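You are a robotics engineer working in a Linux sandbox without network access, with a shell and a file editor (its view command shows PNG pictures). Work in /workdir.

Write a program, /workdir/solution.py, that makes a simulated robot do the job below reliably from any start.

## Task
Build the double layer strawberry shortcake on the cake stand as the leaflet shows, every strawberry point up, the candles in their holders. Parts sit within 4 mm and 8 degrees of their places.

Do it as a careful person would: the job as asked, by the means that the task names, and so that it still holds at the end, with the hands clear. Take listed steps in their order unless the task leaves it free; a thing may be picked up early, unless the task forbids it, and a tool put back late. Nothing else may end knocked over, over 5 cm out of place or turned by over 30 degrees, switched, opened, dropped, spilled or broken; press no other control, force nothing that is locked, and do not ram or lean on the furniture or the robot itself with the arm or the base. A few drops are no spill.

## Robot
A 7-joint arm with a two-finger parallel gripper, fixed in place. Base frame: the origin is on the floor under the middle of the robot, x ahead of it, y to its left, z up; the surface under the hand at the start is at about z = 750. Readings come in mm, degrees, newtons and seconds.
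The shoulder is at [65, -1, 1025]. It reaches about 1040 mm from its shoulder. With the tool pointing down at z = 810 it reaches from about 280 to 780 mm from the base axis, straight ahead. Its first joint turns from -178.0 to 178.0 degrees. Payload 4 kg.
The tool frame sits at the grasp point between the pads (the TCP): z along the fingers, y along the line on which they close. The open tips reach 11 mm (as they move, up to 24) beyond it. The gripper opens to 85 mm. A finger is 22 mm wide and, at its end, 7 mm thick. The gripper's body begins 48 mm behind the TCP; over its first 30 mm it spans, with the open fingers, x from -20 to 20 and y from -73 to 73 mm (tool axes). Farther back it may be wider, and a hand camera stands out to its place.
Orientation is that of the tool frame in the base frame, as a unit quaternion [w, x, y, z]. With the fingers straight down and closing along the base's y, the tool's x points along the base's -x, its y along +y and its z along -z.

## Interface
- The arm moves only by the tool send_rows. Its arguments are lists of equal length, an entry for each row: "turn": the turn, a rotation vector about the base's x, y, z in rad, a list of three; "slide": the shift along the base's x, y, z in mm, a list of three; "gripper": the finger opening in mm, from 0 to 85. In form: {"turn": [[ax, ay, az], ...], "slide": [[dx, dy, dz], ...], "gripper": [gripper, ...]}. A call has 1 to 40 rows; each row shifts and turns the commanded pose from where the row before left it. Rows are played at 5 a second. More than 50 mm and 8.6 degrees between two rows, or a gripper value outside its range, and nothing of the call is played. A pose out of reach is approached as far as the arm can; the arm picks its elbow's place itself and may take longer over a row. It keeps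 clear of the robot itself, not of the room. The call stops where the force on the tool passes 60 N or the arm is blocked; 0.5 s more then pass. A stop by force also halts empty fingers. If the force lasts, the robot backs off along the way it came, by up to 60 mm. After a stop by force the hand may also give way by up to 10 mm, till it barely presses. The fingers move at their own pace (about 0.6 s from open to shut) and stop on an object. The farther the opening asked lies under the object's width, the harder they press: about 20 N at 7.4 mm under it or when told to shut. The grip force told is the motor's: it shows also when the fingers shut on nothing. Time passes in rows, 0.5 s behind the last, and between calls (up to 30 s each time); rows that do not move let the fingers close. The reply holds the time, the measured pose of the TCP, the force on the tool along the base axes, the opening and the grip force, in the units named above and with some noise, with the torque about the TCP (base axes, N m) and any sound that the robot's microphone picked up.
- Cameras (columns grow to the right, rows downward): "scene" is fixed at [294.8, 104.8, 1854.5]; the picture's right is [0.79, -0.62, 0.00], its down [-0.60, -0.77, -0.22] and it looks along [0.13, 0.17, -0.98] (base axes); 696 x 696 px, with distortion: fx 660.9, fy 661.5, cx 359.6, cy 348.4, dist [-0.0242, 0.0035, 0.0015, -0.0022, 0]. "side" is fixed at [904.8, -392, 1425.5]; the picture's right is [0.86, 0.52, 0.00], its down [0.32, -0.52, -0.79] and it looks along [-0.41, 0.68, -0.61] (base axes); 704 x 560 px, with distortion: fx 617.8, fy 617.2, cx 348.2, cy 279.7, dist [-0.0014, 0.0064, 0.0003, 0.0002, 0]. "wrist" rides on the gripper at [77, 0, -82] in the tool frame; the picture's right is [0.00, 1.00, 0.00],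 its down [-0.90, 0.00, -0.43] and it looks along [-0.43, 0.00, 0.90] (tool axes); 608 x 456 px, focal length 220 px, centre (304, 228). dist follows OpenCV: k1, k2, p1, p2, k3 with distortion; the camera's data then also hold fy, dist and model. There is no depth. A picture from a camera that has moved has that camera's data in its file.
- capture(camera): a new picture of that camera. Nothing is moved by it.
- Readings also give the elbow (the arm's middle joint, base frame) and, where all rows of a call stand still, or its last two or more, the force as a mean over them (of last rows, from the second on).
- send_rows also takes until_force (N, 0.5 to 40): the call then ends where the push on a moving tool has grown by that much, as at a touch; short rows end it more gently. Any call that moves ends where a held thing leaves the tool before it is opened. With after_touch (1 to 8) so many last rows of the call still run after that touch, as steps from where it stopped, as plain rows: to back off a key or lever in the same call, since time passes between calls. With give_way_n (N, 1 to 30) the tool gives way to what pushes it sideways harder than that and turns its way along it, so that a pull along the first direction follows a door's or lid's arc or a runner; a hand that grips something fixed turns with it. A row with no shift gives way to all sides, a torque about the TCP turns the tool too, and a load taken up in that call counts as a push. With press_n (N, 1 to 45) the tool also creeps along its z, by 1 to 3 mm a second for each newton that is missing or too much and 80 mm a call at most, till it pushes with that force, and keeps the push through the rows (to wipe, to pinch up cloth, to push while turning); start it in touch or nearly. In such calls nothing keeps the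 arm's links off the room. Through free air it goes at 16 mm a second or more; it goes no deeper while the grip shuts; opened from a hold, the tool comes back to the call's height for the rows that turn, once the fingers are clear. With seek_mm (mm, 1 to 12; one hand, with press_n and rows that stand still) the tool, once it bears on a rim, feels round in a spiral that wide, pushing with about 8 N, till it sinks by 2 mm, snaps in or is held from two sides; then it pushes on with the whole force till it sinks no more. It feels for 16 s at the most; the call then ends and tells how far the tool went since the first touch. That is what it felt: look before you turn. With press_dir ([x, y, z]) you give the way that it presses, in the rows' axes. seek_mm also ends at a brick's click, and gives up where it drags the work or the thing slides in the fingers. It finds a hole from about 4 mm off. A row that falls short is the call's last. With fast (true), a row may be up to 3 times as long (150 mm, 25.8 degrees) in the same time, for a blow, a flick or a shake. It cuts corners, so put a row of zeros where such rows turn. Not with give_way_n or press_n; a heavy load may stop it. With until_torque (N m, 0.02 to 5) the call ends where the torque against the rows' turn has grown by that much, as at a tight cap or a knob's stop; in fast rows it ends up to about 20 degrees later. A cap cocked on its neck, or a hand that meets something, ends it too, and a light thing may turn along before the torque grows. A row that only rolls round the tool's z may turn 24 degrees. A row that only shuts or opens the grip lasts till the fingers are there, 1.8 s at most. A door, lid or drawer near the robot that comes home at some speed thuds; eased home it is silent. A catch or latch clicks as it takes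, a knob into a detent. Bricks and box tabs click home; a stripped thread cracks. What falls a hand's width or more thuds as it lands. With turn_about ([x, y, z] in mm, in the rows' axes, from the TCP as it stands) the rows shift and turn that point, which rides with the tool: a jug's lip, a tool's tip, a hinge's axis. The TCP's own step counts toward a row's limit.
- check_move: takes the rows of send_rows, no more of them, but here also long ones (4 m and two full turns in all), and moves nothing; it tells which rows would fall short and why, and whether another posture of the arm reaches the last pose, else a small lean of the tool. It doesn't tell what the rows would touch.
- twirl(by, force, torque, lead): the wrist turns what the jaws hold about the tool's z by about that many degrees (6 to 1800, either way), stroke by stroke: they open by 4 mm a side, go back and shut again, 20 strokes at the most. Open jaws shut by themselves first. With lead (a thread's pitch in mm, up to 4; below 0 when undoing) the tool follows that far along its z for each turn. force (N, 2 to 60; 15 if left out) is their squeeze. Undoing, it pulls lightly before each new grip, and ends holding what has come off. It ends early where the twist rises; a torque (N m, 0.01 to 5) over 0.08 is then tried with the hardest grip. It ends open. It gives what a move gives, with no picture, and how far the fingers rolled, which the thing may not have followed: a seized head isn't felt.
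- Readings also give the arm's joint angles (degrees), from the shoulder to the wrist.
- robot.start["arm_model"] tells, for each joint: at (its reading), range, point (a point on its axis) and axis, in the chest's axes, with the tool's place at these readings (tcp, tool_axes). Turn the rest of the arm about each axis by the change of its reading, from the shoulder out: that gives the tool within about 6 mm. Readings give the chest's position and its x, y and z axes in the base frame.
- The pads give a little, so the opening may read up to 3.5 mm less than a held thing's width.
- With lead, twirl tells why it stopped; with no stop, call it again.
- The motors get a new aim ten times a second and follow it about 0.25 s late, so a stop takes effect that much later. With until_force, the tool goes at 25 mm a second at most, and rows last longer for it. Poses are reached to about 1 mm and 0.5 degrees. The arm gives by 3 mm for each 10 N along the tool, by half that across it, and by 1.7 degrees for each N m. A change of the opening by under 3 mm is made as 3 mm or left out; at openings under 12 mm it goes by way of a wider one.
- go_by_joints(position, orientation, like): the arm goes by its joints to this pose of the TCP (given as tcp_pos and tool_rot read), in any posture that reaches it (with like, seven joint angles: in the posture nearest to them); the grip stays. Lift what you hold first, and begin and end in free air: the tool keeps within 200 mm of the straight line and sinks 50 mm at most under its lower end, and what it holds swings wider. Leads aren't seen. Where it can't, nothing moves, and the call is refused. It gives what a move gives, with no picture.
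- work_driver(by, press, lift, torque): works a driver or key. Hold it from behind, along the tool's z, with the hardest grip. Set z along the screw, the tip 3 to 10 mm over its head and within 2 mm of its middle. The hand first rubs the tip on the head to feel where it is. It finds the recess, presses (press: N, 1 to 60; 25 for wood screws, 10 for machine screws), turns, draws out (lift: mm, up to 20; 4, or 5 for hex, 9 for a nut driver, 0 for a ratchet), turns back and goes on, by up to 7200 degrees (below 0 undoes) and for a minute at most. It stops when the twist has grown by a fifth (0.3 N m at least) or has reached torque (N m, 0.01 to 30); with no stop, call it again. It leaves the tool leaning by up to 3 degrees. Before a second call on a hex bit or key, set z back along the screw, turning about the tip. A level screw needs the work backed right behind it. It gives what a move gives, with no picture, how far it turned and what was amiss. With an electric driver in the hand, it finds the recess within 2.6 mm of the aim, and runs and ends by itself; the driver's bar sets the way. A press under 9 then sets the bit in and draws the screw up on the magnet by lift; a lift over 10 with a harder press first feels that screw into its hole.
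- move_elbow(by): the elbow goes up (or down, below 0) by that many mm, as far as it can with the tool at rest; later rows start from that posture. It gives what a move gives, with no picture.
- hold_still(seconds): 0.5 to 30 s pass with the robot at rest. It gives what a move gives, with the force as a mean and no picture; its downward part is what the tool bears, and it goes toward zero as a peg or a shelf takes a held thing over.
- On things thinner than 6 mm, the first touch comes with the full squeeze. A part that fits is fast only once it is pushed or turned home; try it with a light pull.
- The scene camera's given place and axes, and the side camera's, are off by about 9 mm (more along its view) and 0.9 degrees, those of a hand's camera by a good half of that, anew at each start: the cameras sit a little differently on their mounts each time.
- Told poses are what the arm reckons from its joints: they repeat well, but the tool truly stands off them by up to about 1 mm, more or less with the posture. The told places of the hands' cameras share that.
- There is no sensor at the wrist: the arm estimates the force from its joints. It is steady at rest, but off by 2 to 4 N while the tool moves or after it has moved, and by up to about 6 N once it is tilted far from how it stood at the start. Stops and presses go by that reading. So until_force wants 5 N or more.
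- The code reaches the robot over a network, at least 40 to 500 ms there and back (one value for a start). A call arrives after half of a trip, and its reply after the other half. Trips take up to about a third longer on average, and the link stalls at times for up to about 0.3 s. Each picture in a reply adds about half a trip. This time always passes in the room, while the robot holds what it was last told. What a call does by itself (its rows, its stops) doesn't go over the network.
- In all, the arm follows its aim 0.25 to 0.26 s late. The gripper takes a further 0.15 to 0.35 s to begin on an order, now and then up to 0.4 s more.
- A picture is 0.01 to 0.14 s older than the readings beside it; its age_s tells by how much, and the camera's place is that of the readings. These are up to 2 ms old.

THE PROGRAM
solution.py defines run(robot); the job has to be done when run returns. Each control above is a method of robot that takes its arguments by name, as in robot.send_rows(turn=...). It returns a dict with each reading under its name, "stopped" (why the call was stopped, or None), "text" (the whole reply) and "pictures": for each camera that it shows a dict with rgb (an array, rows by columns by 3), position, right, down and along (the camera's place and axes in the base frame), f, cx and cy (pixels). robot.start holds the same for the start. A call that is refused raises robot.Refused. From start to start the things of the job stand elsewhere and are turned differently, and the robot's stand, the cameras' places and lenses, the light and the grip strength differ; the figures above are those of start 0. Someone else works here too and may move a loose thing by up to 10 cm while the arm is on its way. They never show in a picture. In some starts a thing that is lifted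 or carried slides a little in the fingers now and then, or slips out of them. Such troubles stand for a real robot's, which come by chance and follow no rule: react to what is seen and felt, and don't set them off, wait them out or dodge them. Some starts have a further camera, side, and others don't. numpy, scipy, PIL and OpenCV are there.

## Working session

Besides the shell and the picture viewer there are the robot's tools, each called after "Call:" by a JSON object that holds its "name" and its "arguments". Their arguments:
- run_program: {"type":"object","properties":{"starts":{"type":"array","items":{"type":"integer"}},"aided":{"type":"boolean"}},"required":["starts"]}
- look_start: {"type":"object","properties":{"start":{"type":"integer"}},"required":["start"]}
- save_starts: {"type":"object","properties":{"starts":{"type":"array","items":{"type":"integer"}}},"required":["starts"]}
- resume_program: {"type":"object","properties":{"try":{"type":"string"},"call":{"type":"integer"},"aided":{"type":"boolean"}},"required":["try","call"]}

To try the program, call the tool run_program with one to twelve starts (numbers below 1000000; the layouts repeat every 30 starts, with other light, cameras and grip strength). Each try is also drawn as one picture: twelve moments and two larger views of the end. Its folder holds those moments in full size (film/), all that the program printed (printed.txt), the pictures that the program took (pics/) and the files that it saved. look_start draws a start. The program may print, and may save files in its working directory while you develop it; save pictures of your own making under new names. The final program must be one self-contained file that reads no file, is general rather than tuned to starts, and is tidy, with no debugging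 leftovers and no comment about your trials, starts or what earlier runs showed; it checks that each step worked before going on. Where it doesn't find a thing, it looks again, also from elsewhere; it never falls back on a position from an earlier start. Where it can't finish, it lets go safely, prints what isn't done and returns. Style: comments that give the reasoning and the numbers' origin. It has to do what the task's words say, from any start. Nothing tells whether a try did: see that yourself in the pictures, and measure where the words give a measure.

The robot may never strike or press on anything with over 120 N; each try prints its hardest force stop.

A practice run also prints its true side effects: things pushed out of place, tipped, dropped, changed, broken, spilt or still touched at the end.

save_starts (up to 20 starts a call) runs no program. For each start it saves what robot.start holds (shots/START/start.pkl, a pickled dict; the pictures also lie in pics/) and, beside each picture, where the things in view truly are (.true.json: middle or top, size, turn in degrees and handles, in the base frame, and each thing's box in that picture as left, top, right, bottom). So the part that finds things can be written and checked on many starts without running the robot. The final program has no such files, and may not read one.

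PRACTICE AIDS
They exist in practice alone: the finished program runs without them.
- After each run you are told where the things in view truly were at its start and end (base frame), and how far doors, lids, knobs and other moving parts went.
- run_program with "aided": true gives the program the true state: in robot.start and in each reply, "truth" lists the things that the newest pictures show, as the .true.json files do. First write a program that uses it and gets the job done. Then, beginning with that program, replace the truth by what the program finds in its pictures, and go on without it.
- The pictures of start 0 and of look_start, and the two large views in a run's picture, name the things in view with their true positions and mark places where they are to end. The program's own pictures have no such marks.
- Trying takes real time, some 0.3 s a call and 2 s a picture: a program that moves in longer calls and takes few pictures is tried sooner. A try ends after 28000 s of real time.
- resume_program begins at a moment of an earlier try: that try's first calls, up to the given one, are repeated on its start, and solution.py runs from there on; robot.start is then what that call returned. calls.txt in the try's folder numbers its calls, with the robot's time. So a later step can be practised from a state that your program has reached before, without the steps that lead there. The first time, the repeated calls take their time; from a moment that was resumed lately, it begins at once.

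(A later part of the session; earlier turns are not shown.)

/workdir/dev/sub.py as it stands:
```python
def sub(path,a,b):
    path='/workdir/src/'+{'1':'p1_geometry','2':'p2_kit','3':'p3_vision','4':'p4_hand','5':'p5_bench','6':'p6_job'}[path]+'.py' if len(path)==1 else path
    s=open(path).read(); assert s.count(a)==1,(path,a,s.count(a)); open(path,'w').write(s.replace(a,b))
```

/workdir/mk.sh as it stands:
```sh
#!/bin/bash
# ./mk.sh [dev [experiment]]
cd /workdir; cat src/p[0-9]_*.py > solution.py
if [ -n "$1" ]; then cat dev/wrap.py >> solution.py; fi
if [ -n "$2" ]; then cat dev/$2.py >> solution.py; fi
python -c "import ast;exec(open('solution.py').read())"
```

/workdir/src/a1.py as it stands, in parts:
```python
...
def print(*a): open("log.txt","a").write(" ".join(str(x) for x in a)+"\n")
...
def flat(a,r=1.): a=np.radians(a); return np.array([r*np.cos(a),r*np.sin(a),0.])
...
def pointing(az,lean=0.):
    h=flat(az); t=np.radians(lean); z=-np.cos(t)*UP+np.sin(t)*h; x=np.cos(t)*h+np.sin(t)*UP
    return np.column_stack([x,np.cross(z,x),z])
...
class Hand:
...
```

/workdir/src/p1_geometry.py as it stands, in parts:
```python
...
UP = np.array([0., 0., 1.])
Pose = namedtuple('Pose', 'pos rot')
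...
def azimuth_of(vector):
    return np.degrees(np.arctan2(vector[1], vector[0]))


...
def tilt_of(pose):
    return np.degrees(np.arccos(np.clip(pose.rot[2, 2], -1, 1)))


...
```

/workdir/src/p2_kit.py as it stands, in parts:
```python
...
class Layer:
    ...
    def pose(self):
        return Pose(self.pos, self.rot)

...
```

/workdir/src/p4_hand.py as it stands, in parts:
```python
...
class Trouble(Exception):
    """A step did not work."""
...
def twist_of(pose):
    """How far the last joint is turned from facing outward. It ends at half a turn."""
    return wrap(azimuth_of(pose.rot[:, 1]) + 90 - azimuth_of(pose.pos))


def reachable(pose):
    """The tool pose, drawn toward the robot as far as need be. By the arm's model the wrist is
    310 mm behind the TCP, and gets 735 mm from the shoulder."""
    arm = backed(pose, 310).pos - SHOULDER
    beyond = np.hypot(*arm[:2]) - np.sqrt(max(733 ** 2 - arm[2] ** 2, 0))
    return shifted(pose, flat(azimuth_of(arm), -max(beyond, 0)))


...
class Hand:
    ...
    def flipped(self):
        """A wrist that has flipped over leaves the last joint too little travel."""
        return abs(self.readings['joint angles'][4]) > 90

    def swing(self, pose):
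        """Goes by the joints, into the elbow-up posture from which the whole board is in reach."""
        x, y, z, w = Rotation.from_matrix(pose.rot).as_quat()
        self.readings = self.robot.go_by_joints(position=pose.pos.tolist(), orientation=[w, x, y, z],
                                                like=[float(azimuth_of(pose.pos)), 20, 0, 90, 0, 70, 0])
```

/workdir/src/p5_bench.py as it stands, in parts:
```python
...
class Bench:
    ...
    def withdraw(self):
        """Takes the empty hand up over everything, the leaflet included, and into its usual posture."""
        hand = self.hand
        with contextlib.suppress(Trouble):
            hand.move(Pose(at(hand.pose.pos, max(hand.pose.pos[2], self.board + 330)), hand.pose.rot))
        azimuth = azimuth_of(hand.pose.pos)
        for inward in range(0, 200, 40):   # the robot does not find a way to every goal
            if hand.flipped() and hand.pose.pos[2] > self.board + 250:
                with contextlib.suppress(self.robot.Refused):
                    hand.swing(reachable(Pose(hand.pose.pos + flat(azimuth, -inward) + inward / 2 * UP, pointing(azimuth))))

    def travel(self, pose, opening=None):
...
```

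Call:
{"name": "run_program", "arguments": {"starts": [26,40,43,193,30,100,56,253,242,245,246,36]}}

```text
start 26: the program ran to its end; ended at 284 s after 101 calls; force stops 0; side effects: none; picture: runs/096_start26/film.png
truly, at the start (base frame, mm): cake stand middle [569.0, 346.0, 777.0], turned -45.0 degrees; bottom sponge layer middle [385.0, 566.0, 825.0], turned -35.0 degrees; top sponge layer middle [787.0, 161.0, 816.0], turned -35.0 degrees; hulled strawberry middle [319.0, 330.0, 777.0], turned -45.0 degrees; hulled strawberry middle [340.0, 402.0, 777.0], turned 2.0 degrees; hulled strawberry middle [265.0, 379.0, 777.0], turned 49.0 degrees; hulled strawberry middle [289.0, 453.0, 777.0], turned 96.0 degrees; hulled strawberry middle [218.0, 433.0, 777.0], turned 143.0 degrees; hulled strawberry middle [234.0, 500.0, 777.0], turned -170.0 degrees; hulled strawberry middle [169.0, 486.0, 777.0], turned -123.0 degrees; hulled strawberry middle [550.0, 95.0, 777.0], turned -76.0 degrees; hulled strawberry middle [620.0, 114.0, 777.0], turned -29.0 degrees; hulled strawberry middle [605.0, 48.0, 777.0], turned 18.0 degrees; hulled strawberry middle [670.0, 62.0, 777.0], turned 65.0 degrees; hulled strawberry middle [654.0, -5.0, 777.0], turned 112.0 degrees; hulled strawberry middle [725.0, 15.0, 777.0], turned 159.0 degrees
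truly, at the end (base frame, mm): cake stand middle [502.0, 349.0, 777.0], turned -47.0 degrees; bottom sponge layer middle [502.0, 349.0, 821.0], turned -45.0 degrees; top sponge layer middle [502.0, 349.0, 883.0], turned -46.0 degrees; hulled strawberry middle [319.0, 330.0, 777.0], turned -45.0 degrees; hulled strawberry middle [340.0, 402.0, 777.0], turned 2.0 degrees; hulled strawberry middle [265.0, 379.0, 777.0], turned 49.0 degrees; hulled strawberry middle [289.0, 453.0, 777.0], turned 96.0 degrees; hulled strawberry middle [218.0, 433.0, 777.0], turned 143.0 degrees; hulled strawberry middle [234.0, 500.0, 777.0], turned -170.0 degrees; hulled strawberry middle [169.0, 486.0, 777.0], turned -123.0 degrees; hulled strawberry middle [550.0, 95.0, 777.0], turned -76.0 degrees; hulled strawberry middle [620.0, 114.0, 777.0], turned -29.0 degrees; hulled strawberry middle [605.0, 48.0, 777.0], turned 18.0 degrees; hulled strawberry middle [670.0, 62.0, 777.0], turned 65.0 degrees; hulled strawberry middle [654.0, -5.0, 777.0], turned 112.0 degrees; hulled strawberry middle [725.0, 15.0, 777.0], turned 159.0 degrees

start 40: the program ran to its end; ended at 247 s after 87 calls; force stops 0; side effects: none; picture: runs/096_start40/film.png
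truly, at the start (base frame, mm): cake stand middle [556.0, 353.0, 777.0], turned -45.0 degrees; bottom sponge layer middle [372.0, 572.0, 825.0], turned -35.0 degrees; top sponge layer middle [775.0, 170.0, 816.0], turned -35.0 degrees; hulled strawberry middle [306.0, 337.0, 777.0], turned -45.0 degrees; hulled strawberry middle [327.0, 409.0, 777.0], turned 2.0 degrees; hulled strawberry middle [252.0, 385.0, 777.0], turned 49.0 degrees; hulled strawberry middle [276.0, 459.0, 777.0], turned 96.0 degrees; hulled strawberry middle [205.0, 439.0, 777.0], turned 143.0 degrees; hulled strawberry middle [221.0, 506.0, 777.0], turned -170.0 degrees; hulled strawberry middle [156.0, 492.0, 777.0], turned -123.0 degrees; hulled strawberry middle [539.0, 103.0, 777.0], turned -76.0 degrees; hulled strawberry middle [609.0, 122.0, 777.0], turned -29.0 degrees; hulled strawberry middle [594.0, 56.0, 777.0], turned 18.0 degrees; hulled strawberry middle [659.0, 70.0, 777.0], turned 65.0 degrees; hulled strawberry middle [643.0, 3.0, 777.0], turned 112.0 degrees; hulled strawberry middle [714.0, 23.0, 777.0], turned 159.0 degrees
truly, at the end (base frame, mm): cake stand middle [556.0, 353.0, 777.0], turned -45.0 degrees; bottom sponge layer middle [556.0, 354.0, 821.0], turned -45.0 degrees; top sponge layer middle [557.0, 354.0, 883.0], turned -45.0 degrees; hulled strawberry middle [306.0, 337.0, 777.0], turned -45.0 degrees; hulled strawberry middle [327.0, 409.0, 777.0], turned 2.0 degrees; hulled strawberry middle [253.0, 385.0, 777.0], turned 49.0 degrees; hulled strawberry middle [276.0, 459.0, 777.0], turned 96.0 degrees; hulled strawberry middle [205.0, 439.0, 777.0], turned 143.0 degrees; hulled strawberry middle [221.0, 506.0, 777.0], turned -170.0 degrees; hulled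 strawberry middle [156.0, 492.0, 777.0], turned -123.0 degrees; hulled strawberry middle [539.0, 103.0, 777.0], turned -76.0 degrees; hulled strawberry middle [609.0, 122.0, 777.0], turned -29.0 degrees; hulled strawberry middle [594.0, 56.0, 777.0], turned 18.0 degrees; hulled strawberry middle [659.0, 70.0, 777.0], turned 65.0 degrees; hulled strawberry middle [643.0, 3.0, 777.0], turned 112.0 degrees; hulled strawberry middle [714.0, 23.0, 777.0], turned 159.0 degrees

start 43: the program ran to its end; ended at 263 s after 96 calls; force stops 0; side effects: none; picture: runs/096_start43/film.png
truly, at the start (base frame, mm): cake stand middle [547.0, 365.0, 777.0], turned -45.0 degrees; bottom sponge layer middle [363.0, 584.0, 825.0], turned -35.0 degrees; top sponge layer middle [767.0, 181.0, 816.0], turned -35.0 degrees; hulled strawberry middle [298.0, 349.0, 777.0], turned -45.0 degrees; hulled strawberry middle [319.0, 421.0, 777.0], turned 2.0 degrees; hulled strawberry middle [244.0, 397.0, 777.0], turned 49.0 degrees; hulled strawberry middle [268.0, 471.0, 777.0], turned 96.0 degrees; hulled strawberry middle [197.0, 451.0, 777.0], turned 143.0 degrees; hulled strawberry middle [212.0, 518.0, 777.0], turned -170.0 degrees; hulled strawberry middle [148.0, 504.0, 777.0], turned -123.0 degrees; hulled strawberry middle [530.0, 114.0, 777.0], turned -76.0 degrees; hulled strawberry middle [600.0, 133.0, 777.0], turned -29.0 degrees; hulled strawberry middle [585.0, 67.0, 777.0], turned 18.0 degrees; hulled strawberry middle [650.0, 81.0, 777.0], turned 65.0 degrees; hulled strawberry middle [633.0, 14.0, 777.0], turned 112.0 degrees; hulled strawberry middle [705.0, 34.0, 777.0], turned 159.0 degrees
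truly, at the end (base frame, mm): cake stand middle [547.0, 365.0, 777.0], turned -45.0 degrees; bottom sponge layer middle [547.0, 365.0, 821.0], turned -45.0 degrees; top sponge layer middle [547.0, 364.0, 883.0], turned -46.0 degrees; hulled strawberry middle [298.0, 349.0, 777.0], turned -45.0 degrees; hulled strawberry middle [319.0, 421.0, 777.0], turned 2.0 degrees; hulled strawberry middle [244.0, 397.0, 777.0], turned 49.0 degrees; hulled strawberry middle [268.0, 471.0, 777.0], turned 96.0 degrees; hulled strawberry middle [197.0, 451.0, 777.0], turned 143.0 degrees; hulled strawberry middle [213.0, 518.0, 777.0], turned -170.0 degrees; hulled strawberry middle [148.0, 504.0, 777.0], turned -123.0 degrees; hulled strawberry middle [530.0, 114.0, 777.0], turned -76.0 degrees; hulled strawberry middle [600.0, 133.0, 777.0], turned -29.0 degrees; hulled strawberry middle [585.0, 67.0, 777.0], turned 18.0 degrees; hulled strawberry middle [650.0, 81.0, 777.0], turned 65.0 degrees; hulled strawberry middle [633.0, 14.0, 777.0], turned 112.0 degrees; hulled strawberry middle [705.0, 34.0, 777.0], turned 159.0 degrees

start 193: the program ran to its end; ended at 310 s after 111 calls; force stops 0; side effects: none; picture: runs/096_start193/film.png
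truly, at the start (base frame, mm): cake stand middle [547.0, 365.0, 777.0], turned -45.0 degrees; bottom sponge layer middle [363.0, 584.0, 825.0], turned -35.0 degrees; top sponge layer middle [767.0, 181.0, 816.0], turned -35.0 degrees; hulled strawberry middle [298.0, 349.0, 777.0], turned -45.0 degrees; hulled strawberry middle [319.0, 421.0, 777.0], turned 2.0 degrees; hulled strawberry middle [244.0, 397.0, 777.0], turned 49.0 degrees; hulled strawberry middle [268.0, 471.0, 777.0], turned 96.0 degrees; hulled strawberry middle [196.0, 451.0, 777.0], turned 143.0 degrees; hulled strawberry middle [212.0, 518.0, 777.0], turned -170.0 degrees; hulled strawberry middle [148.0, 504.0, 777.0], turned -123.0 degrees; hulled strawberry middle [530.0, 114.0, 777.0], turned -76.0 degrees; hulled strawberry middle [600.0, 133.0, 777.0], turned -29.0 degrees; hulled strawberry middle [585.0, 67.0, 777.0], turned 18.0 degrees; hulled strawberry middle [650.0, 81.0, 777.0], turned 65.0 degrees; hulled strawberry middle [633.0, 14.0, 777.0], turned 112.0 degrees; hulled strawberry middle [705.0, 34.0, 777.0], turned 159.0 degrees
truly, at the end (base frame, mm): cake stand middle [547.0, 365.0, 777.0], turned -45.0 degrees; bottom sponge layer middle [547.0, 365.0, 821.0], turned -45.0 degrees; top sponge layer middle [546.0, 365.0, 883.0], turned -45.0 degrees; hulled strawberry middle [298.0, 349.0, 777.0], turned -45.0 degrees; hulled strawberry middle [319.0, 421.0, 777.0], turned 2.0 degrees; hulled strawberry middle [244.0, 397.0, 777.0], turned 49.0 degrees; hulled strawberry middle [268.0, 471.0, 777.0], turned 96.0 degrees; hulled strawberry middle [197.0, 451.0, 777.0], turned 143.0 degrees; hulled strawberry middle [213.0, 518.0, 777.0], turned -170.0 degrees; hulled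 strawberry middle [148.0, 504.0, 777.0], turned -123.0 degrees; hulled strawberry middle [530.0, 114.0, 777.0], turned -76.0 degrees; hulled strawberry middle [600.0, 133.0, 777.0], turned -29.0 degrees; hulled strawberry middle [585.0, 67.0, 777.0], turned 18.0 degrees; hulled strawberry middle [650.0, 81.0, 777.0], turned 65.0 degrees; hulled strawberry middle [633.0, 14.0, 777.0], turned 112.0 degrees; hulled strawberry middle [705.0, 34.0, 777.0], turned 159.0 degrees

start 30: the program ran to its end; ended at 226 s after 86 calls; force stops 0; side effects: none; picture: runs/096_start30/film.png
truly, at the start (base frame, mm): cake stand middle [547.0, 365.0, 777.0], turned -45.0 degrees; bottom sponge layer middle [363.0, 584.0, 825.0], turned -35.0 degrees; top sponge layer middle [767.0, 181.0, 816.0], turned -35.0 degrees; hulled strawberry middle [298.0, 349.0, 777.0], turned -45.0 degrees; hulled strawberry middle [319.0, 421.0, 777.0], turned 2.0 degrees; hulled strawberry middle [244.0, 397.0, 777.0], turned 49.0 degrees; hulled strawberry middle [268.0, 471.0, 777.0], turned 96.0 degrees; hulled strawberry middle [197.0, 451.0, 777.0], turned 143.0 degrees; hulled strawberry middle [212.0, 518.0, 777.0], turned -170.0 degrees; hulled strawberry middle [148.0, 504.0, 777.0], turned -123.0 degrees; hulled strawberry middle [530.0, 114.0, 777.0], turned -76.0 degrees; hulled strawberry middle [600.0, 133.0, 777.0], turned -29.0 degrees; hulled strawberry middle [585.0, 67.0, 777.0], turned 18.0 degrees; hulled strawberry middle [650.0, 81.0, 777.0], turned 65.0 degrees; hulled strawberry middle [633.0, 14.0, 777.0], turned 112.0 degrees; hulled strawberry middle [705.0, 34.0, 777.0], turned 159.0 degrees
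truly, at the end (base frame, mm): cake stand middle [547.0, 365.0, 777.0], turned -45.0 degrees; bottom sponge layer middle [547.0, 365.0, 821.0], turned -45.0 degrees; top sponge layer middle [548.0, 365.0, 883.0], turned -45.0 degrees; hulled strawberry middle [298.0, 349.0, 777.0], turned -45.0 degrees; hulled strawberry middle [319.0, 421.0, 777.0], turned 2.0 degrees; hulled strawberry middle [244.0, 397.0, 777.0], turned 49.0 degrees; hulled strawberry middle [268.0, 471.0, 777.0], turned 96.0 degrees; hulled strawberry middle [197.0, 451.0, 777.0], turned 143.0 degrees; hulled strawberry middle [213.0, 518.0, 777.0], turned -170.0 degrees; hulled strawberry middle [148.0, 504.0, 777.0], turned -123.0 degrees; hulled strawberry middle [530.0, 114.0, 777.0], turned -76.0 degrees; hulled strawberry middle [600.0, 133.0, 777.0], turned -29.0 degrees; hulled strawberry middle [585.0, 67.0, 777.0], turned 18.0 degrees; hulled strawberry middle [650.0, 81.0, 777.0], turned 65.0 degrees; hulled strawberry middle [633.0, 14.0, 777.0], turned 112.0 degrees; hulled strawberry middle [705.0, 34.0, 777.0], turned 159.0 degrees

start 100: the program ran to its end; ended at 244 s after 103 calls; force stops 0; side effects: none; picture: runs/096_start100/film.png
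truly, at the start (base frame, mm): cake stand middle [556.0, 353.0, 777.0], turned -45.0 degrees; bottom sponge layer middle [372.0, 572.0, 825.0], turned -35.0 degrees; top sponge layer middle [775.0, 170.0, 816.0], turned -35.0 degrees; hulled strawberry middle [306.0, 337.0, 777.0], turned -45.0 degrees; hulled strawberry middle [327.0, 409.0, 777.0], turned 2.0 degrees; hulled strawberry middle [252.0, 385.0, 777.0], turned 49.0 degrees; hulled strawberry middle [276.0, 459.0, 777.0], turned 96.0 degrees; hulled strawberry middle [205.0, 439.0, 777.0], turned 143.0 degrees; hulled strawberry middle [221.0, 506.0, 777.0], turned -170.0 degrees; hulled strawberry middle [156.0, 492.0, 777.0], turned -123.0 degrees; hulled strawberry middle [539.0, 103.0, 777.0], turned -76.0 degrees; hulled strawberry middle [609.0, 122.0, 777.0], turned -29.0 degrees; hulled strawberry middle [594.0, 56.0, 777.0], turned 18.0 degrees; hulled strawberry middle [659.0, 70.0, 777.0], turned 65.0 degrees; hulled strawberry middle [643.0, 3.0, 777.0], turned 112.0 degrees; hulled strawberry middle [714.0, 23.0, 777.0], turned 159.0 degrees
truly, at the end (base frame, mm): cake stand middle [556.0, 353.0, 777.0], turned -45.0 degrees; bottom sponge layer middle [556.0, 353.0, 821.0], turned -45.0 degrees; top sponge layer middle [555.0, 353.0, 883.0], turned -45.0 degrees; hulled strawberry middle [306.0, 337.0, 777.0], turned -45.0 degrees; hulled strawberry middle [327.0, 409.0, 777.0], turned 2.0 degrees; hulled strawberry middle [252.0, 385.0, 777.0], turned 49.0 degrees; hulled strawberry middle [276.0, 459.0, 777.0], turned 96.0 degrees; hulled strawberry middle [205.0, 439.0, 777.0], turned 143.0 degrees; hulled strawberry middle [221.0, 506.0, 777.0], turned -170.0 degrees; hulled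 strawberry middle [156.0, 492.0, 777.0], turned -123.0 degrees; hulled strawberry middle [539.0, 103.0, 777.0], turned -76.0 degrees; hulled strawberry middle [609.0, 122.0, 777.0], turned -29.0 degrees; hulled strawberry middle [594.0, 56.0, 777.0], turned 18.0 degrees; hulled strawberry middle [659.0, 70.0, 777.0], turned 65.0 degrees; hulled strawberry middle [643.0, 3.0, 777.0], turned 112.0 degrees; hulled strawberry middle [714.0, 23.0, 777.0], turned 159.0 degrees

start 56: the program ran to its end; ended at 204 s after 82 calls; force stops 0; side effects: none; picture: runs/096_start56/film.png
truly, at the start (base frame, mm): cake stand middle [569.0, 346.0, 777.0], turned -45.0 degrees; bottom sponge layer middle [385.0, 566.0, 825.0], turned -35.0 degrees; top sponge layer middle [787.0, 161.0, 816.0], turned -35.0 degrees; hulled strawberry middle [319.0, 330.0, 777.0], turned -45.0 degrees; hulled strawberry middle [340.0, 402.0, 777.0], turned 2.0 degrees; hulled strawberry middle [265.0, 379.0, 777.0], turned 49.0 degrees; hulled strawberry middle [289.0, 453.0, 777.0], turned 96.0 degrees; hulled strawberry middle [218.0, 433.0, 777.0], turned 143.0 degrees; hulled strawberry middle [234.0, 500.0, 777.0], turned -170.0 degrees; hulled strawberry middle [169.0, 486.0, 777.0], turned -123.0 degrees; hulled strawberry middle [550.0, 95.0, 777.0], turned -76.0 degrees; hulled strawberry middle [620.0, 114.0, 777.0], turned -29.0 degrees; hulled strawberry middle [605.0, 48.0, 777.0], turned 18.0 degrees; hulled strawberry middle [670.0, 62.0, 777.0], turned 65.0 degrees; hulled strawberry middle [654.0, -5.0, 777.0], turned 112.0 degrees; hulled strawberry middle [725.0, 15.0, 777.0], turned 159.0 degrees
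truly, at the end (base frame, mm): cake stand middle [569.0, 346.0, 777.0], turned -45.0 degrees; bottom sponge layer middle [568.0, 346.0, 821.0], turned -45.0 degrees; top sponge layer middle [569.0, 346.0, 883.0], turned -45.0 degrees; hulled strawberry middle [319.0, 330.0, 777.0], turned -45.0 degrees; hulled strawberry middle [340.0, 402.0, 777.0], turned 2.0 degrees; hulled strawberry middle [265.0, 379.0, 777.0], turned 49.0 degrees; hulled strawberry middle [289.0, 453.0, 777.0], turned 96.0 degrees; hulled strawberry middle [218.0, 433.0, 777.0], turned 143.0 degrees; hulled strawberry middle [234.0, 500.0, 777.0], turned -170.0 degrees; hulled strawberry middle [169.0, 486.0, 777.0], turned -123.0 degrees; hulled strawberry middle [550.0, 95.0, 777.0], turned -76.0 degrees; hulled strawberry middle [620.0, 114.0, 777.0], turned -29.0 degrees; hulled strawberry middle [605.0, 48.0, 777.0], turned 18.0 degrees; hulled strawberry middle [670.0, 62.0, 777.0], turned 65.0 degrees; hulled strawberry middle [654.0, -5.0, 777.0], turned 112.0 degrees; hulled strawberry middle [725.0, 15.0, 777.0], turned 159.0 degrees

start 253: the program ran to its end; ended at 197 s after 78 calls; force stops 0; side effects: none; picture: runs/096_start253/film.png
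truly, at the start (base frame, mm): cake stand middle [547.0, 365.0, 777.0], turned -45.0 degrees; bottom sponge layer middle [363.0, 584.0, 825.0], turned -35.0 degrees; top sponge layer middle [767.0, 181.0, 816.0], turned -35.0 degrees; hulled strawberry middle [298.0, 349.0, 777.0], turned -45.0 degrees; hulled strawberry middle [319.0, 421.0, 777.0], turned 2.0 degrees; hulled strawberry middle [244.0, 397.0, 777.0], turned 49.0 degrees; hulled strawberry middle [268.0, 471.0, 777.0], turned 96.0 degrees; hulled strawberry middle [197.0, 451.0, 777.0], turned 143.0 degrees; hulled strawberry middle [212.0, 518.0, 777.0], turned -170.0 degrees; hulled strawberry middle [148.0, 504.0, 777.0], turned -123.0 degrees; hulled strawberry middle [530.0, 114.0, 777.0], turned -76.0 degrees; hulled strawberry middle [600.0, 133.0, 777.0], turned -29.0 degrees; hulled strawberry middle [585.0, 67.0, 777.0], turned 18.0 degrees; hulled strawberry middle [650.0, 81.0, 777.0], turned 65.0 degrees; hulled strawberry middle [633.0, 14.0, 777.0], turned 112.0 degrees; hulled strawberry middle [705.0, 34.0, 777.0], turned 159.0 degrees
truly, at the end (base frame, mm): cake stand middle [547.0, 365.0, 777.0], turned -45.0 degrees; bottom sponge layer middle [548.0, 365.0, 821.0], turned -45.0 degrees; top sponge layer middle [547.0, 365.0, 883.0], turned -45.0 degrees; hulled strawberry middle [298.0, 349.0, 777.0], turned -45.0 degrees; hulled strawberry middle [319.0, 421.0, 777.0], turned 2.0 degrees; hulled strawberry middle [244.0, 397.0, 777.0], turned 49.0 degrees; hulled strawberry middle [268.0, 471.0, 777.0], turned 96.0 degrees; hulled strawberry middle [197.0, 451.0, 777.0], turned 143.0 degrees; hulled strawberry middle [213.0, 518.0, 777.0], turned -170.0 degrees; hulled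 strawberry middle [148.0, 504.0, 777.0], turned -123.0 degrees; hulled strawberry middle [530.0, 114.0, 777.0], turned -76.0 degrees; hulled strawberry middle [600.0, 133.0, 777.0], turned -29.0 degrees; hulled strawberry middle [585.0, 67.0, 777.0], turned 18.0 degrees; hulled strawberry middle [650.0, 81.0, 777.0], turned 65.0 degrees; hulled strawberry middle [633.0, 14.0, 777.0], turned 112.0 degrees; hulled strawberry middle [705.0, 34.0, 777.0], turned 159.0 degrees

start 242: the program ran to its end; ended at 260 s after 110 calls; force stops 0; side effects: none; picture: runs/096_start242/film.png
truly, at the start (base frame, mm): cake stand middle [532.0, 380.0, 777.0], turned -44.0 degrees; bottom sponge layer middle [346.0, 597.0, 825.0], turned -34.0 degrees; top sponge layer middle [753.0, 198.0, 816.0], turned -34.0 degrees; hulled strawberry middle [282.0, 361.0, 777.0], turned -44.0 degrees; hulled strawberry middle [303.0, 433.0, 777.0], turned 3.0 degrees; hulled strawberry middle [228.0, 408.0, 777.0], turned 50.0 degrees; hulled strawberry middle [251.0, 483.0, 777.0], turned 97.0 degrees; hulled strawberry middle [180.0, 462.0, 777.0], turned 144.0 degrees; hulled strawberry middle [195.0, 529.0, 777.0], turned -169.0 degrees; hulled strawberry middle [131.0, 515.0, 777.0], turned -122.0 degrees; hulled strawberry middle [517.0, 129.0, 777.0], turned -75.0 degrees; hulled strawberry middle [587.0, 148.0, 777.0], turned -28.0 degrees; hulled strawberry middle [572.0, 82.0, 777.0], turned 19.0 degrees; hulled strawberry middle [637.0, 97.0, 777.0], turned 66.0 degrees; hulled strawberry middle [621.0, 30.0, 777.0], turned 113.0 degrees; hulled strawberry middle [693.0, 51.0, 777.0], turned 160.0 degrees
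truly, at the end (base frame, mm): cake stand middle [532.0, 380.0, 777.0], turned -44.0 degrees; bottom sponge layer middle [532.0, 380.0, 821.0], turned -44.0 degrees; top sponge layer middle [532.0, 381.0, 883.0], turned -45.0 degrees; hulled strawberry middle [282.0, 361.0, 777.0], turned -44.0 degrees; hulled strawberry middle [303.0, 433.0, 777.0], turned 3.0 degrees; hulled strawberry middle [228.0, 408.0, 777.0], turned 50.0 degrees; hulled strawberry middle [251.0, 483.0, 777.0], turned 97.0 degrees; hulled strawberry middle [180.0, 462.0, 777.0], turned 144.0 degrees; hulled strawberry middle [196.0, 529.0, 777.0], turned -169.0 degrees; hulled strawberry middle [131.0, 515.0, 777.0], turned -122.0 degrees; hulled strawberry middle [517.0, 129.0, 777.0], turned -75.0 degrees; hulled strawberry middle [587.0, 148.0, 777.0], turned -28.0 degrees; hulled strawberry middle [572.0, 82.0, 777.0], turned 19.0 degrees; hulled strawberry middle [637.0, 97.0, 777.0], turned 66.0 degrees; hulled strawberry middle [621.0, 30.0, 777.0], turned 113.0 degrees; hulled strawberry middle [693.0, 51.0, 777.0], turned 160.0 degrees

start 245: the program ran to its end; ended at 234 s after 92 calls; force stops 0; side effects: none; picture: runs/096_start245/film.png
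truly, at the start (base frame, mm): cake stand middle [539.0, 379.0, 777.0], turned -45.0 degrees; bottom sponge layer middle [355.0, 598.0, 825.0], turned -35.0 degrees; top sponge layer middle [758.0, 195.0, 816.0], turned -35.0 degrees; hulled strawberry middle [289.0, 363.0, 777.0], turned -45.0 degrees; hulled strawberry middle [311.0, 435.0, 777.0], turned 2.0 degrees; hulled strawberry middle [236.0, 411.0, 777.0], turned 49.0 degrees; hulled strawberry middle [259.0, 485.0, 777.0], turned 96.0 degrees; hulled strawberry middle [188.0, 465.0, 777.0], turned 143.0 degrees; hulled strawberry middle [204.0, 532.0, 777.0], turned -170.0 degrees; hulled strawberry middle [139.0, 518.0, 777.0], turned -123.0 degrees; hulled strawberry middle [521.0, 128.0, 777.0], turned -76.0 degrees; hulled strawberry middle [591.0, 147.0, 777.0], turned -29.0 degrees; hulled strawberry middle [576.0, 81.0, 777.0], turned 18.0 degrees; hulled strawberry middle [641.0, 95.0, 777.0], turned 65.0 degrees; hulled strawberry middle [625.0, 28.0, 777.0], turned 112.0 degrees; hulled strawberry middle [696.0, 48.0, 777.0], turned 159.0 degrees
truly, at the end (base frame, mm): cake stand middle [539.0, 379.0, 777.0], turned -45.0 degrees; bottom sponge layer middle [539.0, 380.0, 821.0], turned -45.0 degrees; top sponge layer middle [539.0, 379.0, 883.0], turned -45.0 degrees; hulled strawberry middle [289.0, 363.0, 777.0], turned -45.0 degrees; hulled strawberry middle [311.0, 435.0, 777.0], turned 2.0 degrees; hulled strawberry middle [236.0, 411.0, 777.0], turned 49.0 degrees; hulled strawberry middle [259.0, 485.0, 777.0], turned 96.0 degrees; hulled strawberry middle [188.0, 465.0, 777.0], turned 143.0 degrees; hulled strawberry middle [204.0, 532.0, 777.0], turned -170.0 degrees; hulled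 strawberry middle [140.0, 518.0, 777.0], turned -123.0 degrees; hulled strawberry middle [521.0, 128.0, 777.0], turned -76.0 degrees; hulled strawberry middle [591.0, 147.0, 777.0], turned -29.0 degrees; hulled strawberry middle [576.0, 81.0, 777.0], turned 18.0 degrees; hulled strawberry middle [641.0, 95.0, 777.0], turned 65.0 degrees; hulled strawberry middle [625.0, 28.0, 777.0], turned 112.0 degrees; hulled strawberry middle [696.0, 48.0, 777.0], turned 159.0 degrees

start 246: the program ran to its end; ended at 247 s after 86 calls; force stops 0; side effects: none; picture: runs/096_start246/film.png
truly, at the start (base frame, mm): cake stand middle [547.0, 365.0, 777.0], turned -45.0 degrees; bottom sponge layer middle [363.0, 584.0, 825.0], turned -35.0 degrees; top sponge layer middle [767.0, 181.0, 816.0], turned -35.0 degrees; hulled strawberry middle [298.0, 349.0, 777.0], turned -45.0 degrees; hulled strawberry middle [319.0, 421.0, 777.0], turned 2.0 degrees; hulled strawberry middle [244.0, 397.0, 777.0], turned 49.0 degrees; hulled strawberry middle [268.0, 471.0, 777.0], turned 96.0 degrees; hulled strawberry middle [197.0, 451.0, 777.0], turned 143.0 degrees; hulled strawberry middle [212.0, 518.0, 777.0], turned -170.0 degrees; hulled strawberry middle [148.0, 504.0, 777.0], turned -123.0 degrees; hulled strawberry middle [530.0, 114.0, 777.0], turned -76.0 degrees; hulled strawberry middle [600.0, 133.0, 777.0], turned -29.0 degrees; hulled strawberry middle [585.0, 67.0, 777.0], turned 18.0 degrees; hulled strawberry middle [650.0, 81.0, 777.0], turned 65.0 degrees; hulled strawberry middle [633.0, 14.0, 777.0], turned 112.0 degrees; hulled strawberry middle [705.0, 34.0, 777.0], turned 159.0 degrees
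truly, at the end (base frame, mm): cake stand middle [547.0, 365.0, 777.0], turned -45.0 degrees; bottom sponge layer middle [547.0, 365.0, 821.0], turned -45.0 degrees; top sponge layer middle [547.0, 365.0, 883.0], turned -45.0 degrees; hulled strawberry middle [298.0, 349.0, 777.0], turned -45.0 degrees; hulled strawberry middle [319.0, 421.0, 777.0], turned 2.0 degrees; hulled strawberry middle [244.0, 397.0, 777.0], turned 49.0 degrees; hulled strawberry middle [268.0, 471.0, 777.0], turned 96.0 degrees; hulled strawberry middle [197.0, 451.0, 777.0], turned 143.0 degrees; hulled strawberry middle [213.0, 518.0, 777.0], turned -170.0 degrees; hulled strawberry middle [148.0, 504.0, 777.0], turned -123.0 degrees; hulled strawberry middle [530.0, 114.0, 777.0], turned -76.0 degrees; hulled strawberry middle [600.0, 133.0, 777.0], turned -29.0 degrees; hulled strawberry middle [585.0, 67.0, 777.0], turned 18.0 degrees; hulled strawberry middle [650.0, 81.0, 777.0], turned 65.0 degrees; hulled strawberry middle [633.0, 14.0, 777.0], turned 112.0 degrees; hulled strawberry middle [705.0, 34.0, 777.0], turned 159.0 degrees

start 36: the program ran to its end; ended at 200 s after 82 calls; force stops 0; side effects: none; picture: runs/096_start36/film.png
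truly, at the start (base frame, mm): cake stand middle [547.0, 365.0, 777.0], turned -45.0 degrees; bottom sponge layer middle [363.0, 584.0, 825.0], turned -35.0 degrees; top sponge layer middle [767.0, 181.0, 816.0], turned -35.0 degrees; hulled strawberry middle [298.0, 349.0, 777.0], turned -45.0 degrees; hulled strawberry middle [319.0, 421.0, 777.0], turned 2.0 degrees; hulled strawberry middle [244.0, 397.0, 777.0], turned 49.0 degrees; hulled strawberry middle [268.0, 471.0, 777.0], turned 96.0 degrees; hulled strawberry middle [197.0, 451.0, 777.0], turned 143.0 degrees; hulled strawberry middle [212.0, 518.0, 777.0], turned -170.0 degrees; hulled strawberry middle [148.0, 504.0, 777.0], turned -123.0 degrees; hulled strawberry middle [530.0, 114.0, 777.0], turned -76.0 degrees; hulled strawberry middle [600.0, 133.0, 777.0], turned -29.0 degrees; hulled strawberry middle [585.0, 67.0, 777.0], turned 18.0 degrees; hulled strawberry middle [650.0, 81.0, 777.0], turned 65.0 degrees; hulled strawberry middle [633.0, 14.0, 777.0], turned 112.0 degrees; hulled strawberry middle [705.0, 34.0, 777.0], turned 159.0 degrees
truly, at the end (base frame, mm): cake stand middle [547.0, 365.0, 777.0], turned -45.0 degrees; bottom sponge layer middle [547.0, 365.0, 821.0], turned -45.0 degrees; top sponge layer middle [547.0, 365.0, 883.0], turned -45.0 degrees; hulled strawberry middle [298.0, 349.0, 777.0], turned -45.0 degrees; hulled strawberry middle [319.0, 421.0, 777.0], turned 2.0 degrees; hulled strawberry middle [244.0, 397.0, 777.0], turned 49.0 degrees; hulled strawberry middle [268.0, 471.0, 777.0], turned 96.0 degrees; hulled strawberry middle [197.0, 451.0, 777.0], turned 143.0 degrees; hulled strawberry middle [213.0, 518.0, 777.0], turned -170.0 degrees; hulled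 strawberry middle [148.0, 504.0, 777.0], turned -123.0 degrees; hulled strawberry middle [530.0, 114.0, 777.0], turned -76.0 degrees; hulled strawberry middle [600.0, 133.0, 777.0], turned -29.0 degrees; hulled strawberry middle [585.0, 67.0, 777.0], turned 18.0 degrees; hulled strawberry middle [650.0, 81.0, 777.0], turned 65.0 degrees; hulled strawberry middle [633.0, 14.0, 777.0], turned 112.0 degrees; hulled strawberry middle [705.0, 34.0, 777.0], turned 159.0 degrees
```

```bash
cd /workdir && for d in runs/096_*; do echo $d $(grep -h trial $d/log.txt | sed 's/^.*trial//; s/order //; s/width //; s/force //' | tr '\n' '|') $(grep -c '> nudge' $d/log.txt) $(grep -c go_by $d/calls.txt) $(grep -c RAISE $d/log.txt); done
```

```text
runs/096_start100 11.70 13.2 4.2| 11.40 13.2 4.7| 11.10 12.8 4.6| 10.80 12.8 5.3| end 13.2 6.5 held [571.7 375.7 923.9]| strain 0.2| 4 1 0
runs/096_start193 11.70 12.9 5.3| end 13.2 5.3 held [563.9 387. 925. ]| strain 0.1| 8 1 0
runs/096_start242 11.70 13.3 4.6| 11.40 13.3 4.3| 11.10 13.3 4.5| 10.80 12.9 5.8| end 12.9 6.0 held [547.3 401.2 923.5]| strain 0.3| 5 1 0
runs/096_start245 11.70 12.7 6.7| end 12.7 6.7 held [556.2 402. 924.1]| strain 0.3| 5 1 0
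runs/096_start246 11.70 13.1 4.5| 11.40 12.9 5.7| end 13.1 6.0 held [563.6 387.9 924. ]| strain 0.1| 3 1 0
runs/096_start253 11.70 12.9 5.9| end 12.9 6.0 held [565.4 387.6 925.1]| strain 0.8| 3 1 0
runs/096_start26 11.70 12.8 5.3| end 13.2 6.0 held [516.8 372.3 925.4]| strain 0.3| 5 2 0
runs/096_start30 11.70 12.9 6.9| end 12.9 7.4 held [563.4 386.9 924.2]| strain 0.1| 4 1 0
runs/096_start36 11.70 12.9 5.2| end 12.9 6.5 held [563.2 386.1 923.7]| strain 1.5| 3 1 0
runs/096_start40 11.70 12.8 6.6| end 12.8 7.5 held [572. 376. 923.3]| strain 0.3| 4 1 0
runs/096_start43 11.70 12.9 6.2| end 12.9 6.1 held [563.6 387.4 923.7]| strain 1.1| 6 1 0
runs/096_start56 11.70 12.8 5.3| end 12.8 5.6 held [583.2 366.7 924.4]| strain 0.5| 3 1 0
```

```bash
cd /workdir && cat > /tmp/e3.py <<'EOF'
exec(open('dev/sub.py').read())
sub('5','''        azimuth = azimuth_of(hand.pose.pos)
        for inward in range(0, 200, 40):   # the robot does not find a way to every goal
            if hand.flipped() and hand.pose.pos[2] > self.board + 250:
                with contextlib.suppress(self.robot.Refused):
                    hand.swing(reachable(Pose(hand.pose.pos + flat(azimuth, -inward) + inward / 2 * UP, pointing(azimuth))))
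''','''        if hand.flipped() and hand.pose.pos[2] > self.board + 250:
            with contextlib.suppress(Trouble):   # the next move then starts elsewhere, and tries again
                hand.swing(reachable(Pose(hand.pose.pos, pointing(azimuth_of(hand.pose.pos)))))
''')
sub('4','''        """Goes by the joints, into the elbow-up posture from which the whole board is in reach."""
        x, y, z, w = Rotation.from_matrix(pose.rot).as_quat()
        self.readings = self.robot.go_by_joints(position=pose.pos.tolist(), orientation=[w, x, y, z],
                                                like=[float(azimuth_of(pose.pos)), 20, 0, 90, 0, 70, 0])
''','''        """Goes by the joints, into the elbow-up posture from which the whole board is in reach.
        Where the robot finds no way to the pose, one that is a little nearer and higher will do."""
        x, y, z, w = Rotation.from_matrix(pose.rot).as_quat()
        azimuth = float(azimuth_of(pose.pos))
        for nearer in range(0, 180, 30):
            position = pose.pos - flat(azimuth, nearer) + nearer / 2 * UP
            with contextlib.suppress(self.robot.Refused):
                self.readings = self.robot.go_by_joints(position=position.tolist(), orientation=[w, x, y, z],
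                                                        like=[azimuth, 20, 0, 90, 0, 70, 0])
                return
        raise Trouble('the arm found no way into its usual posture')
''')
EOF
python /tmp/e3.py && cat > dev/g24.py <<'EOF'

def experiment(robot):
    hand=Hand(robot); print(hand.readings['tcp_pos'],hand.readings['joint angles'],hand.readings['elbow'],tilt_of(hand.pose),twist_of(hand.pose))
    hand.opening=26.
    hand.swing(reachable(Pose(hand.pose.pos, pointing(azimuth_of(hand.pose.pos)))))
    print('calls',PROXY.calls,hand.readings['tcp_pos'],hand.readings['joint angles'])
EOF
./mk.sh dev g24
```

```text
(no output)
```

Call:
{"name": "resume_program", "arguments": {"try": "093_start253", "call": 93}}

```text
start 253: the program ran to its end; ended at 235 s after 1 calls; force stops 0; side effects: none; picture: runs/097_start253/film.png
truly, at the start (base frame, mm): cake stand middle [547.0, 365.0, 777.0], turned -45.0 degrees; bottom sponge layer middle [363.0, 584.0, 825.0], turned -35.0 degrees; top sponge layer middle [767.0, 181.0, 816.0], turned -35.0 degrees; hulled strawberry middle [298.0, 349.0, 777.0], turned -45.0 degrees; hulled strawberry middle [319.0, 421.0, 777.0], turned 2.0 degrees; hulled strawberry middle [244.0, 397.0, 777.0], turned 49.0 degrees; hulled strawberry middle [268.0, 471.0, 777.0], turned 96.0 degrees; hulled strawberry middle [197.0, 451.0, 777.0], turned 143.0 degrees; hulled strawberry middle [212.0, 518.0, 777.0], turned -170.0 degrees; hulled strawberry middle [148.0, 504.0, 777.0], turned -123.0 degrees; hulled strawberry middle [530.0, 114.0, 777.0], turned -76.0 degrees; hulled strawberry middle [600.0, 133.0, 777.0], turned -29.0 degrees; hulled strawberry middle [585.0, 67.0, 777.0], turned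 18.0 degrees; hulled strawberry middle [650.0, 81.0, 777.0], turned 65.0 degrees; hulled strawberry middle [633.0, 14.0, 777.0], turned 112.0 degrees; hulled strawberry middle [705.0, 34.0, 777.0], turned 159.0 degrees
truly, at the end (base frame, mm): cake stand middle [477.0, 366.0, 777.0], turned -46.0 degrees; bottom sponge layer middle [477.0, 366.0, 821.0], turned -45.0 degrees; top sponge layer middle [477.0, 366.0, 883.0], turned -45.0 degrees; hulled strawberry middle [298.0, 349.0, 777.0], turned -45.0 degrees; hulled strawberry middle [319.0, 421.0, 777.0], turned 2.0 degrees; hulled strawberry middle [244.0, 397.0, 777.0], turned 49.0 degrees; hulled strawberry middle [268.0, 471.0, 777.0], turned 96.0 degrees; hulled strawberry middle [196.0, 451.0, 777.0], turned 143.0 degrees; hulled strawberry middle [212.0, 518.0, 777.0], turned -170.0 degrees; hulled strawberry middle [148.0, 504.0, 777.0], turned -123.0 degrees; hulled strawberry middle [530.0, 114.0, 777.0], turned -76.0 degrees; hulled strawberry middle [600.0, 133.0, 777.0], turned -29.0 degrees; hulled strawberry middle [585.0, 67.0, 777.0], turned 18.0 degrees; hulled strawberry middle [650.0, 81.0, 777.0], turned 65.0 degrees; hulled strawberry middle [633.0, 14.0, 777.0], turned 112.0 degrees; hulled strawberry middle [705.0, 34.0, 777.0], turned 159.0 degrees
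[488.9, 392.8, 1092.1] [34.7, 45.0, -43.7, 39.9, -139.0, -105.2, 75.8] [305.9, 162.0, 1325.0] 168.97999589052571 -83.91185596717612
calls 1 [488.7, 392.7, 1091.8] [45.5, 40.2, 9.5, 39.8, -6.4, 100.3, -0.7]
```

```bash
cd /workdir && ./mk.sh && cp solution.py old/solution_v11.py && cp -r src old/src_v11 && grep -n "LOG\|pickle\|open(" solution.py; ls runs | sed 's/.*start//' | sort -n | uniq | tail -12 | tr '\n' ' '; ls shots | sort -n | tail -5 | tr '\n' ' '; sed -n 1,30p solution.py
```

```text
217 218 219 222 240 241 242 243 244 245 246 253 15 16 17 18 19 import contextlib
import itertools
from collections import namedtuple

import cv2
import numpy as np
from scipy import ndimage
from scipy.optimize import least_squares
from scipy.spatial.transform import Rotation

# ---------------------------------------------------------------------------------------------
# Geometry. Lengths are in mm, angles in degrees, forces in N, all in the base frame.
# ---------------------------------------------------------------------------------------------

UP = np.array([0., 0., 1.])
Pose = namedtuple('Pose', 'pos rot')


def flat(azimuth, length=1.):
    """The level vector of this direction and length."""
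    return length * np.array([np.cos(np.radians(azimuth)), np.sin(np.radians(azimuth)), 0.])


def azimuth_of(vector):
    return np.degrees(np.arctan2(vector[1], vector[0]))


def wrap(angle, period=360.):
    return (angle + period / 2) % period - period / 2
```

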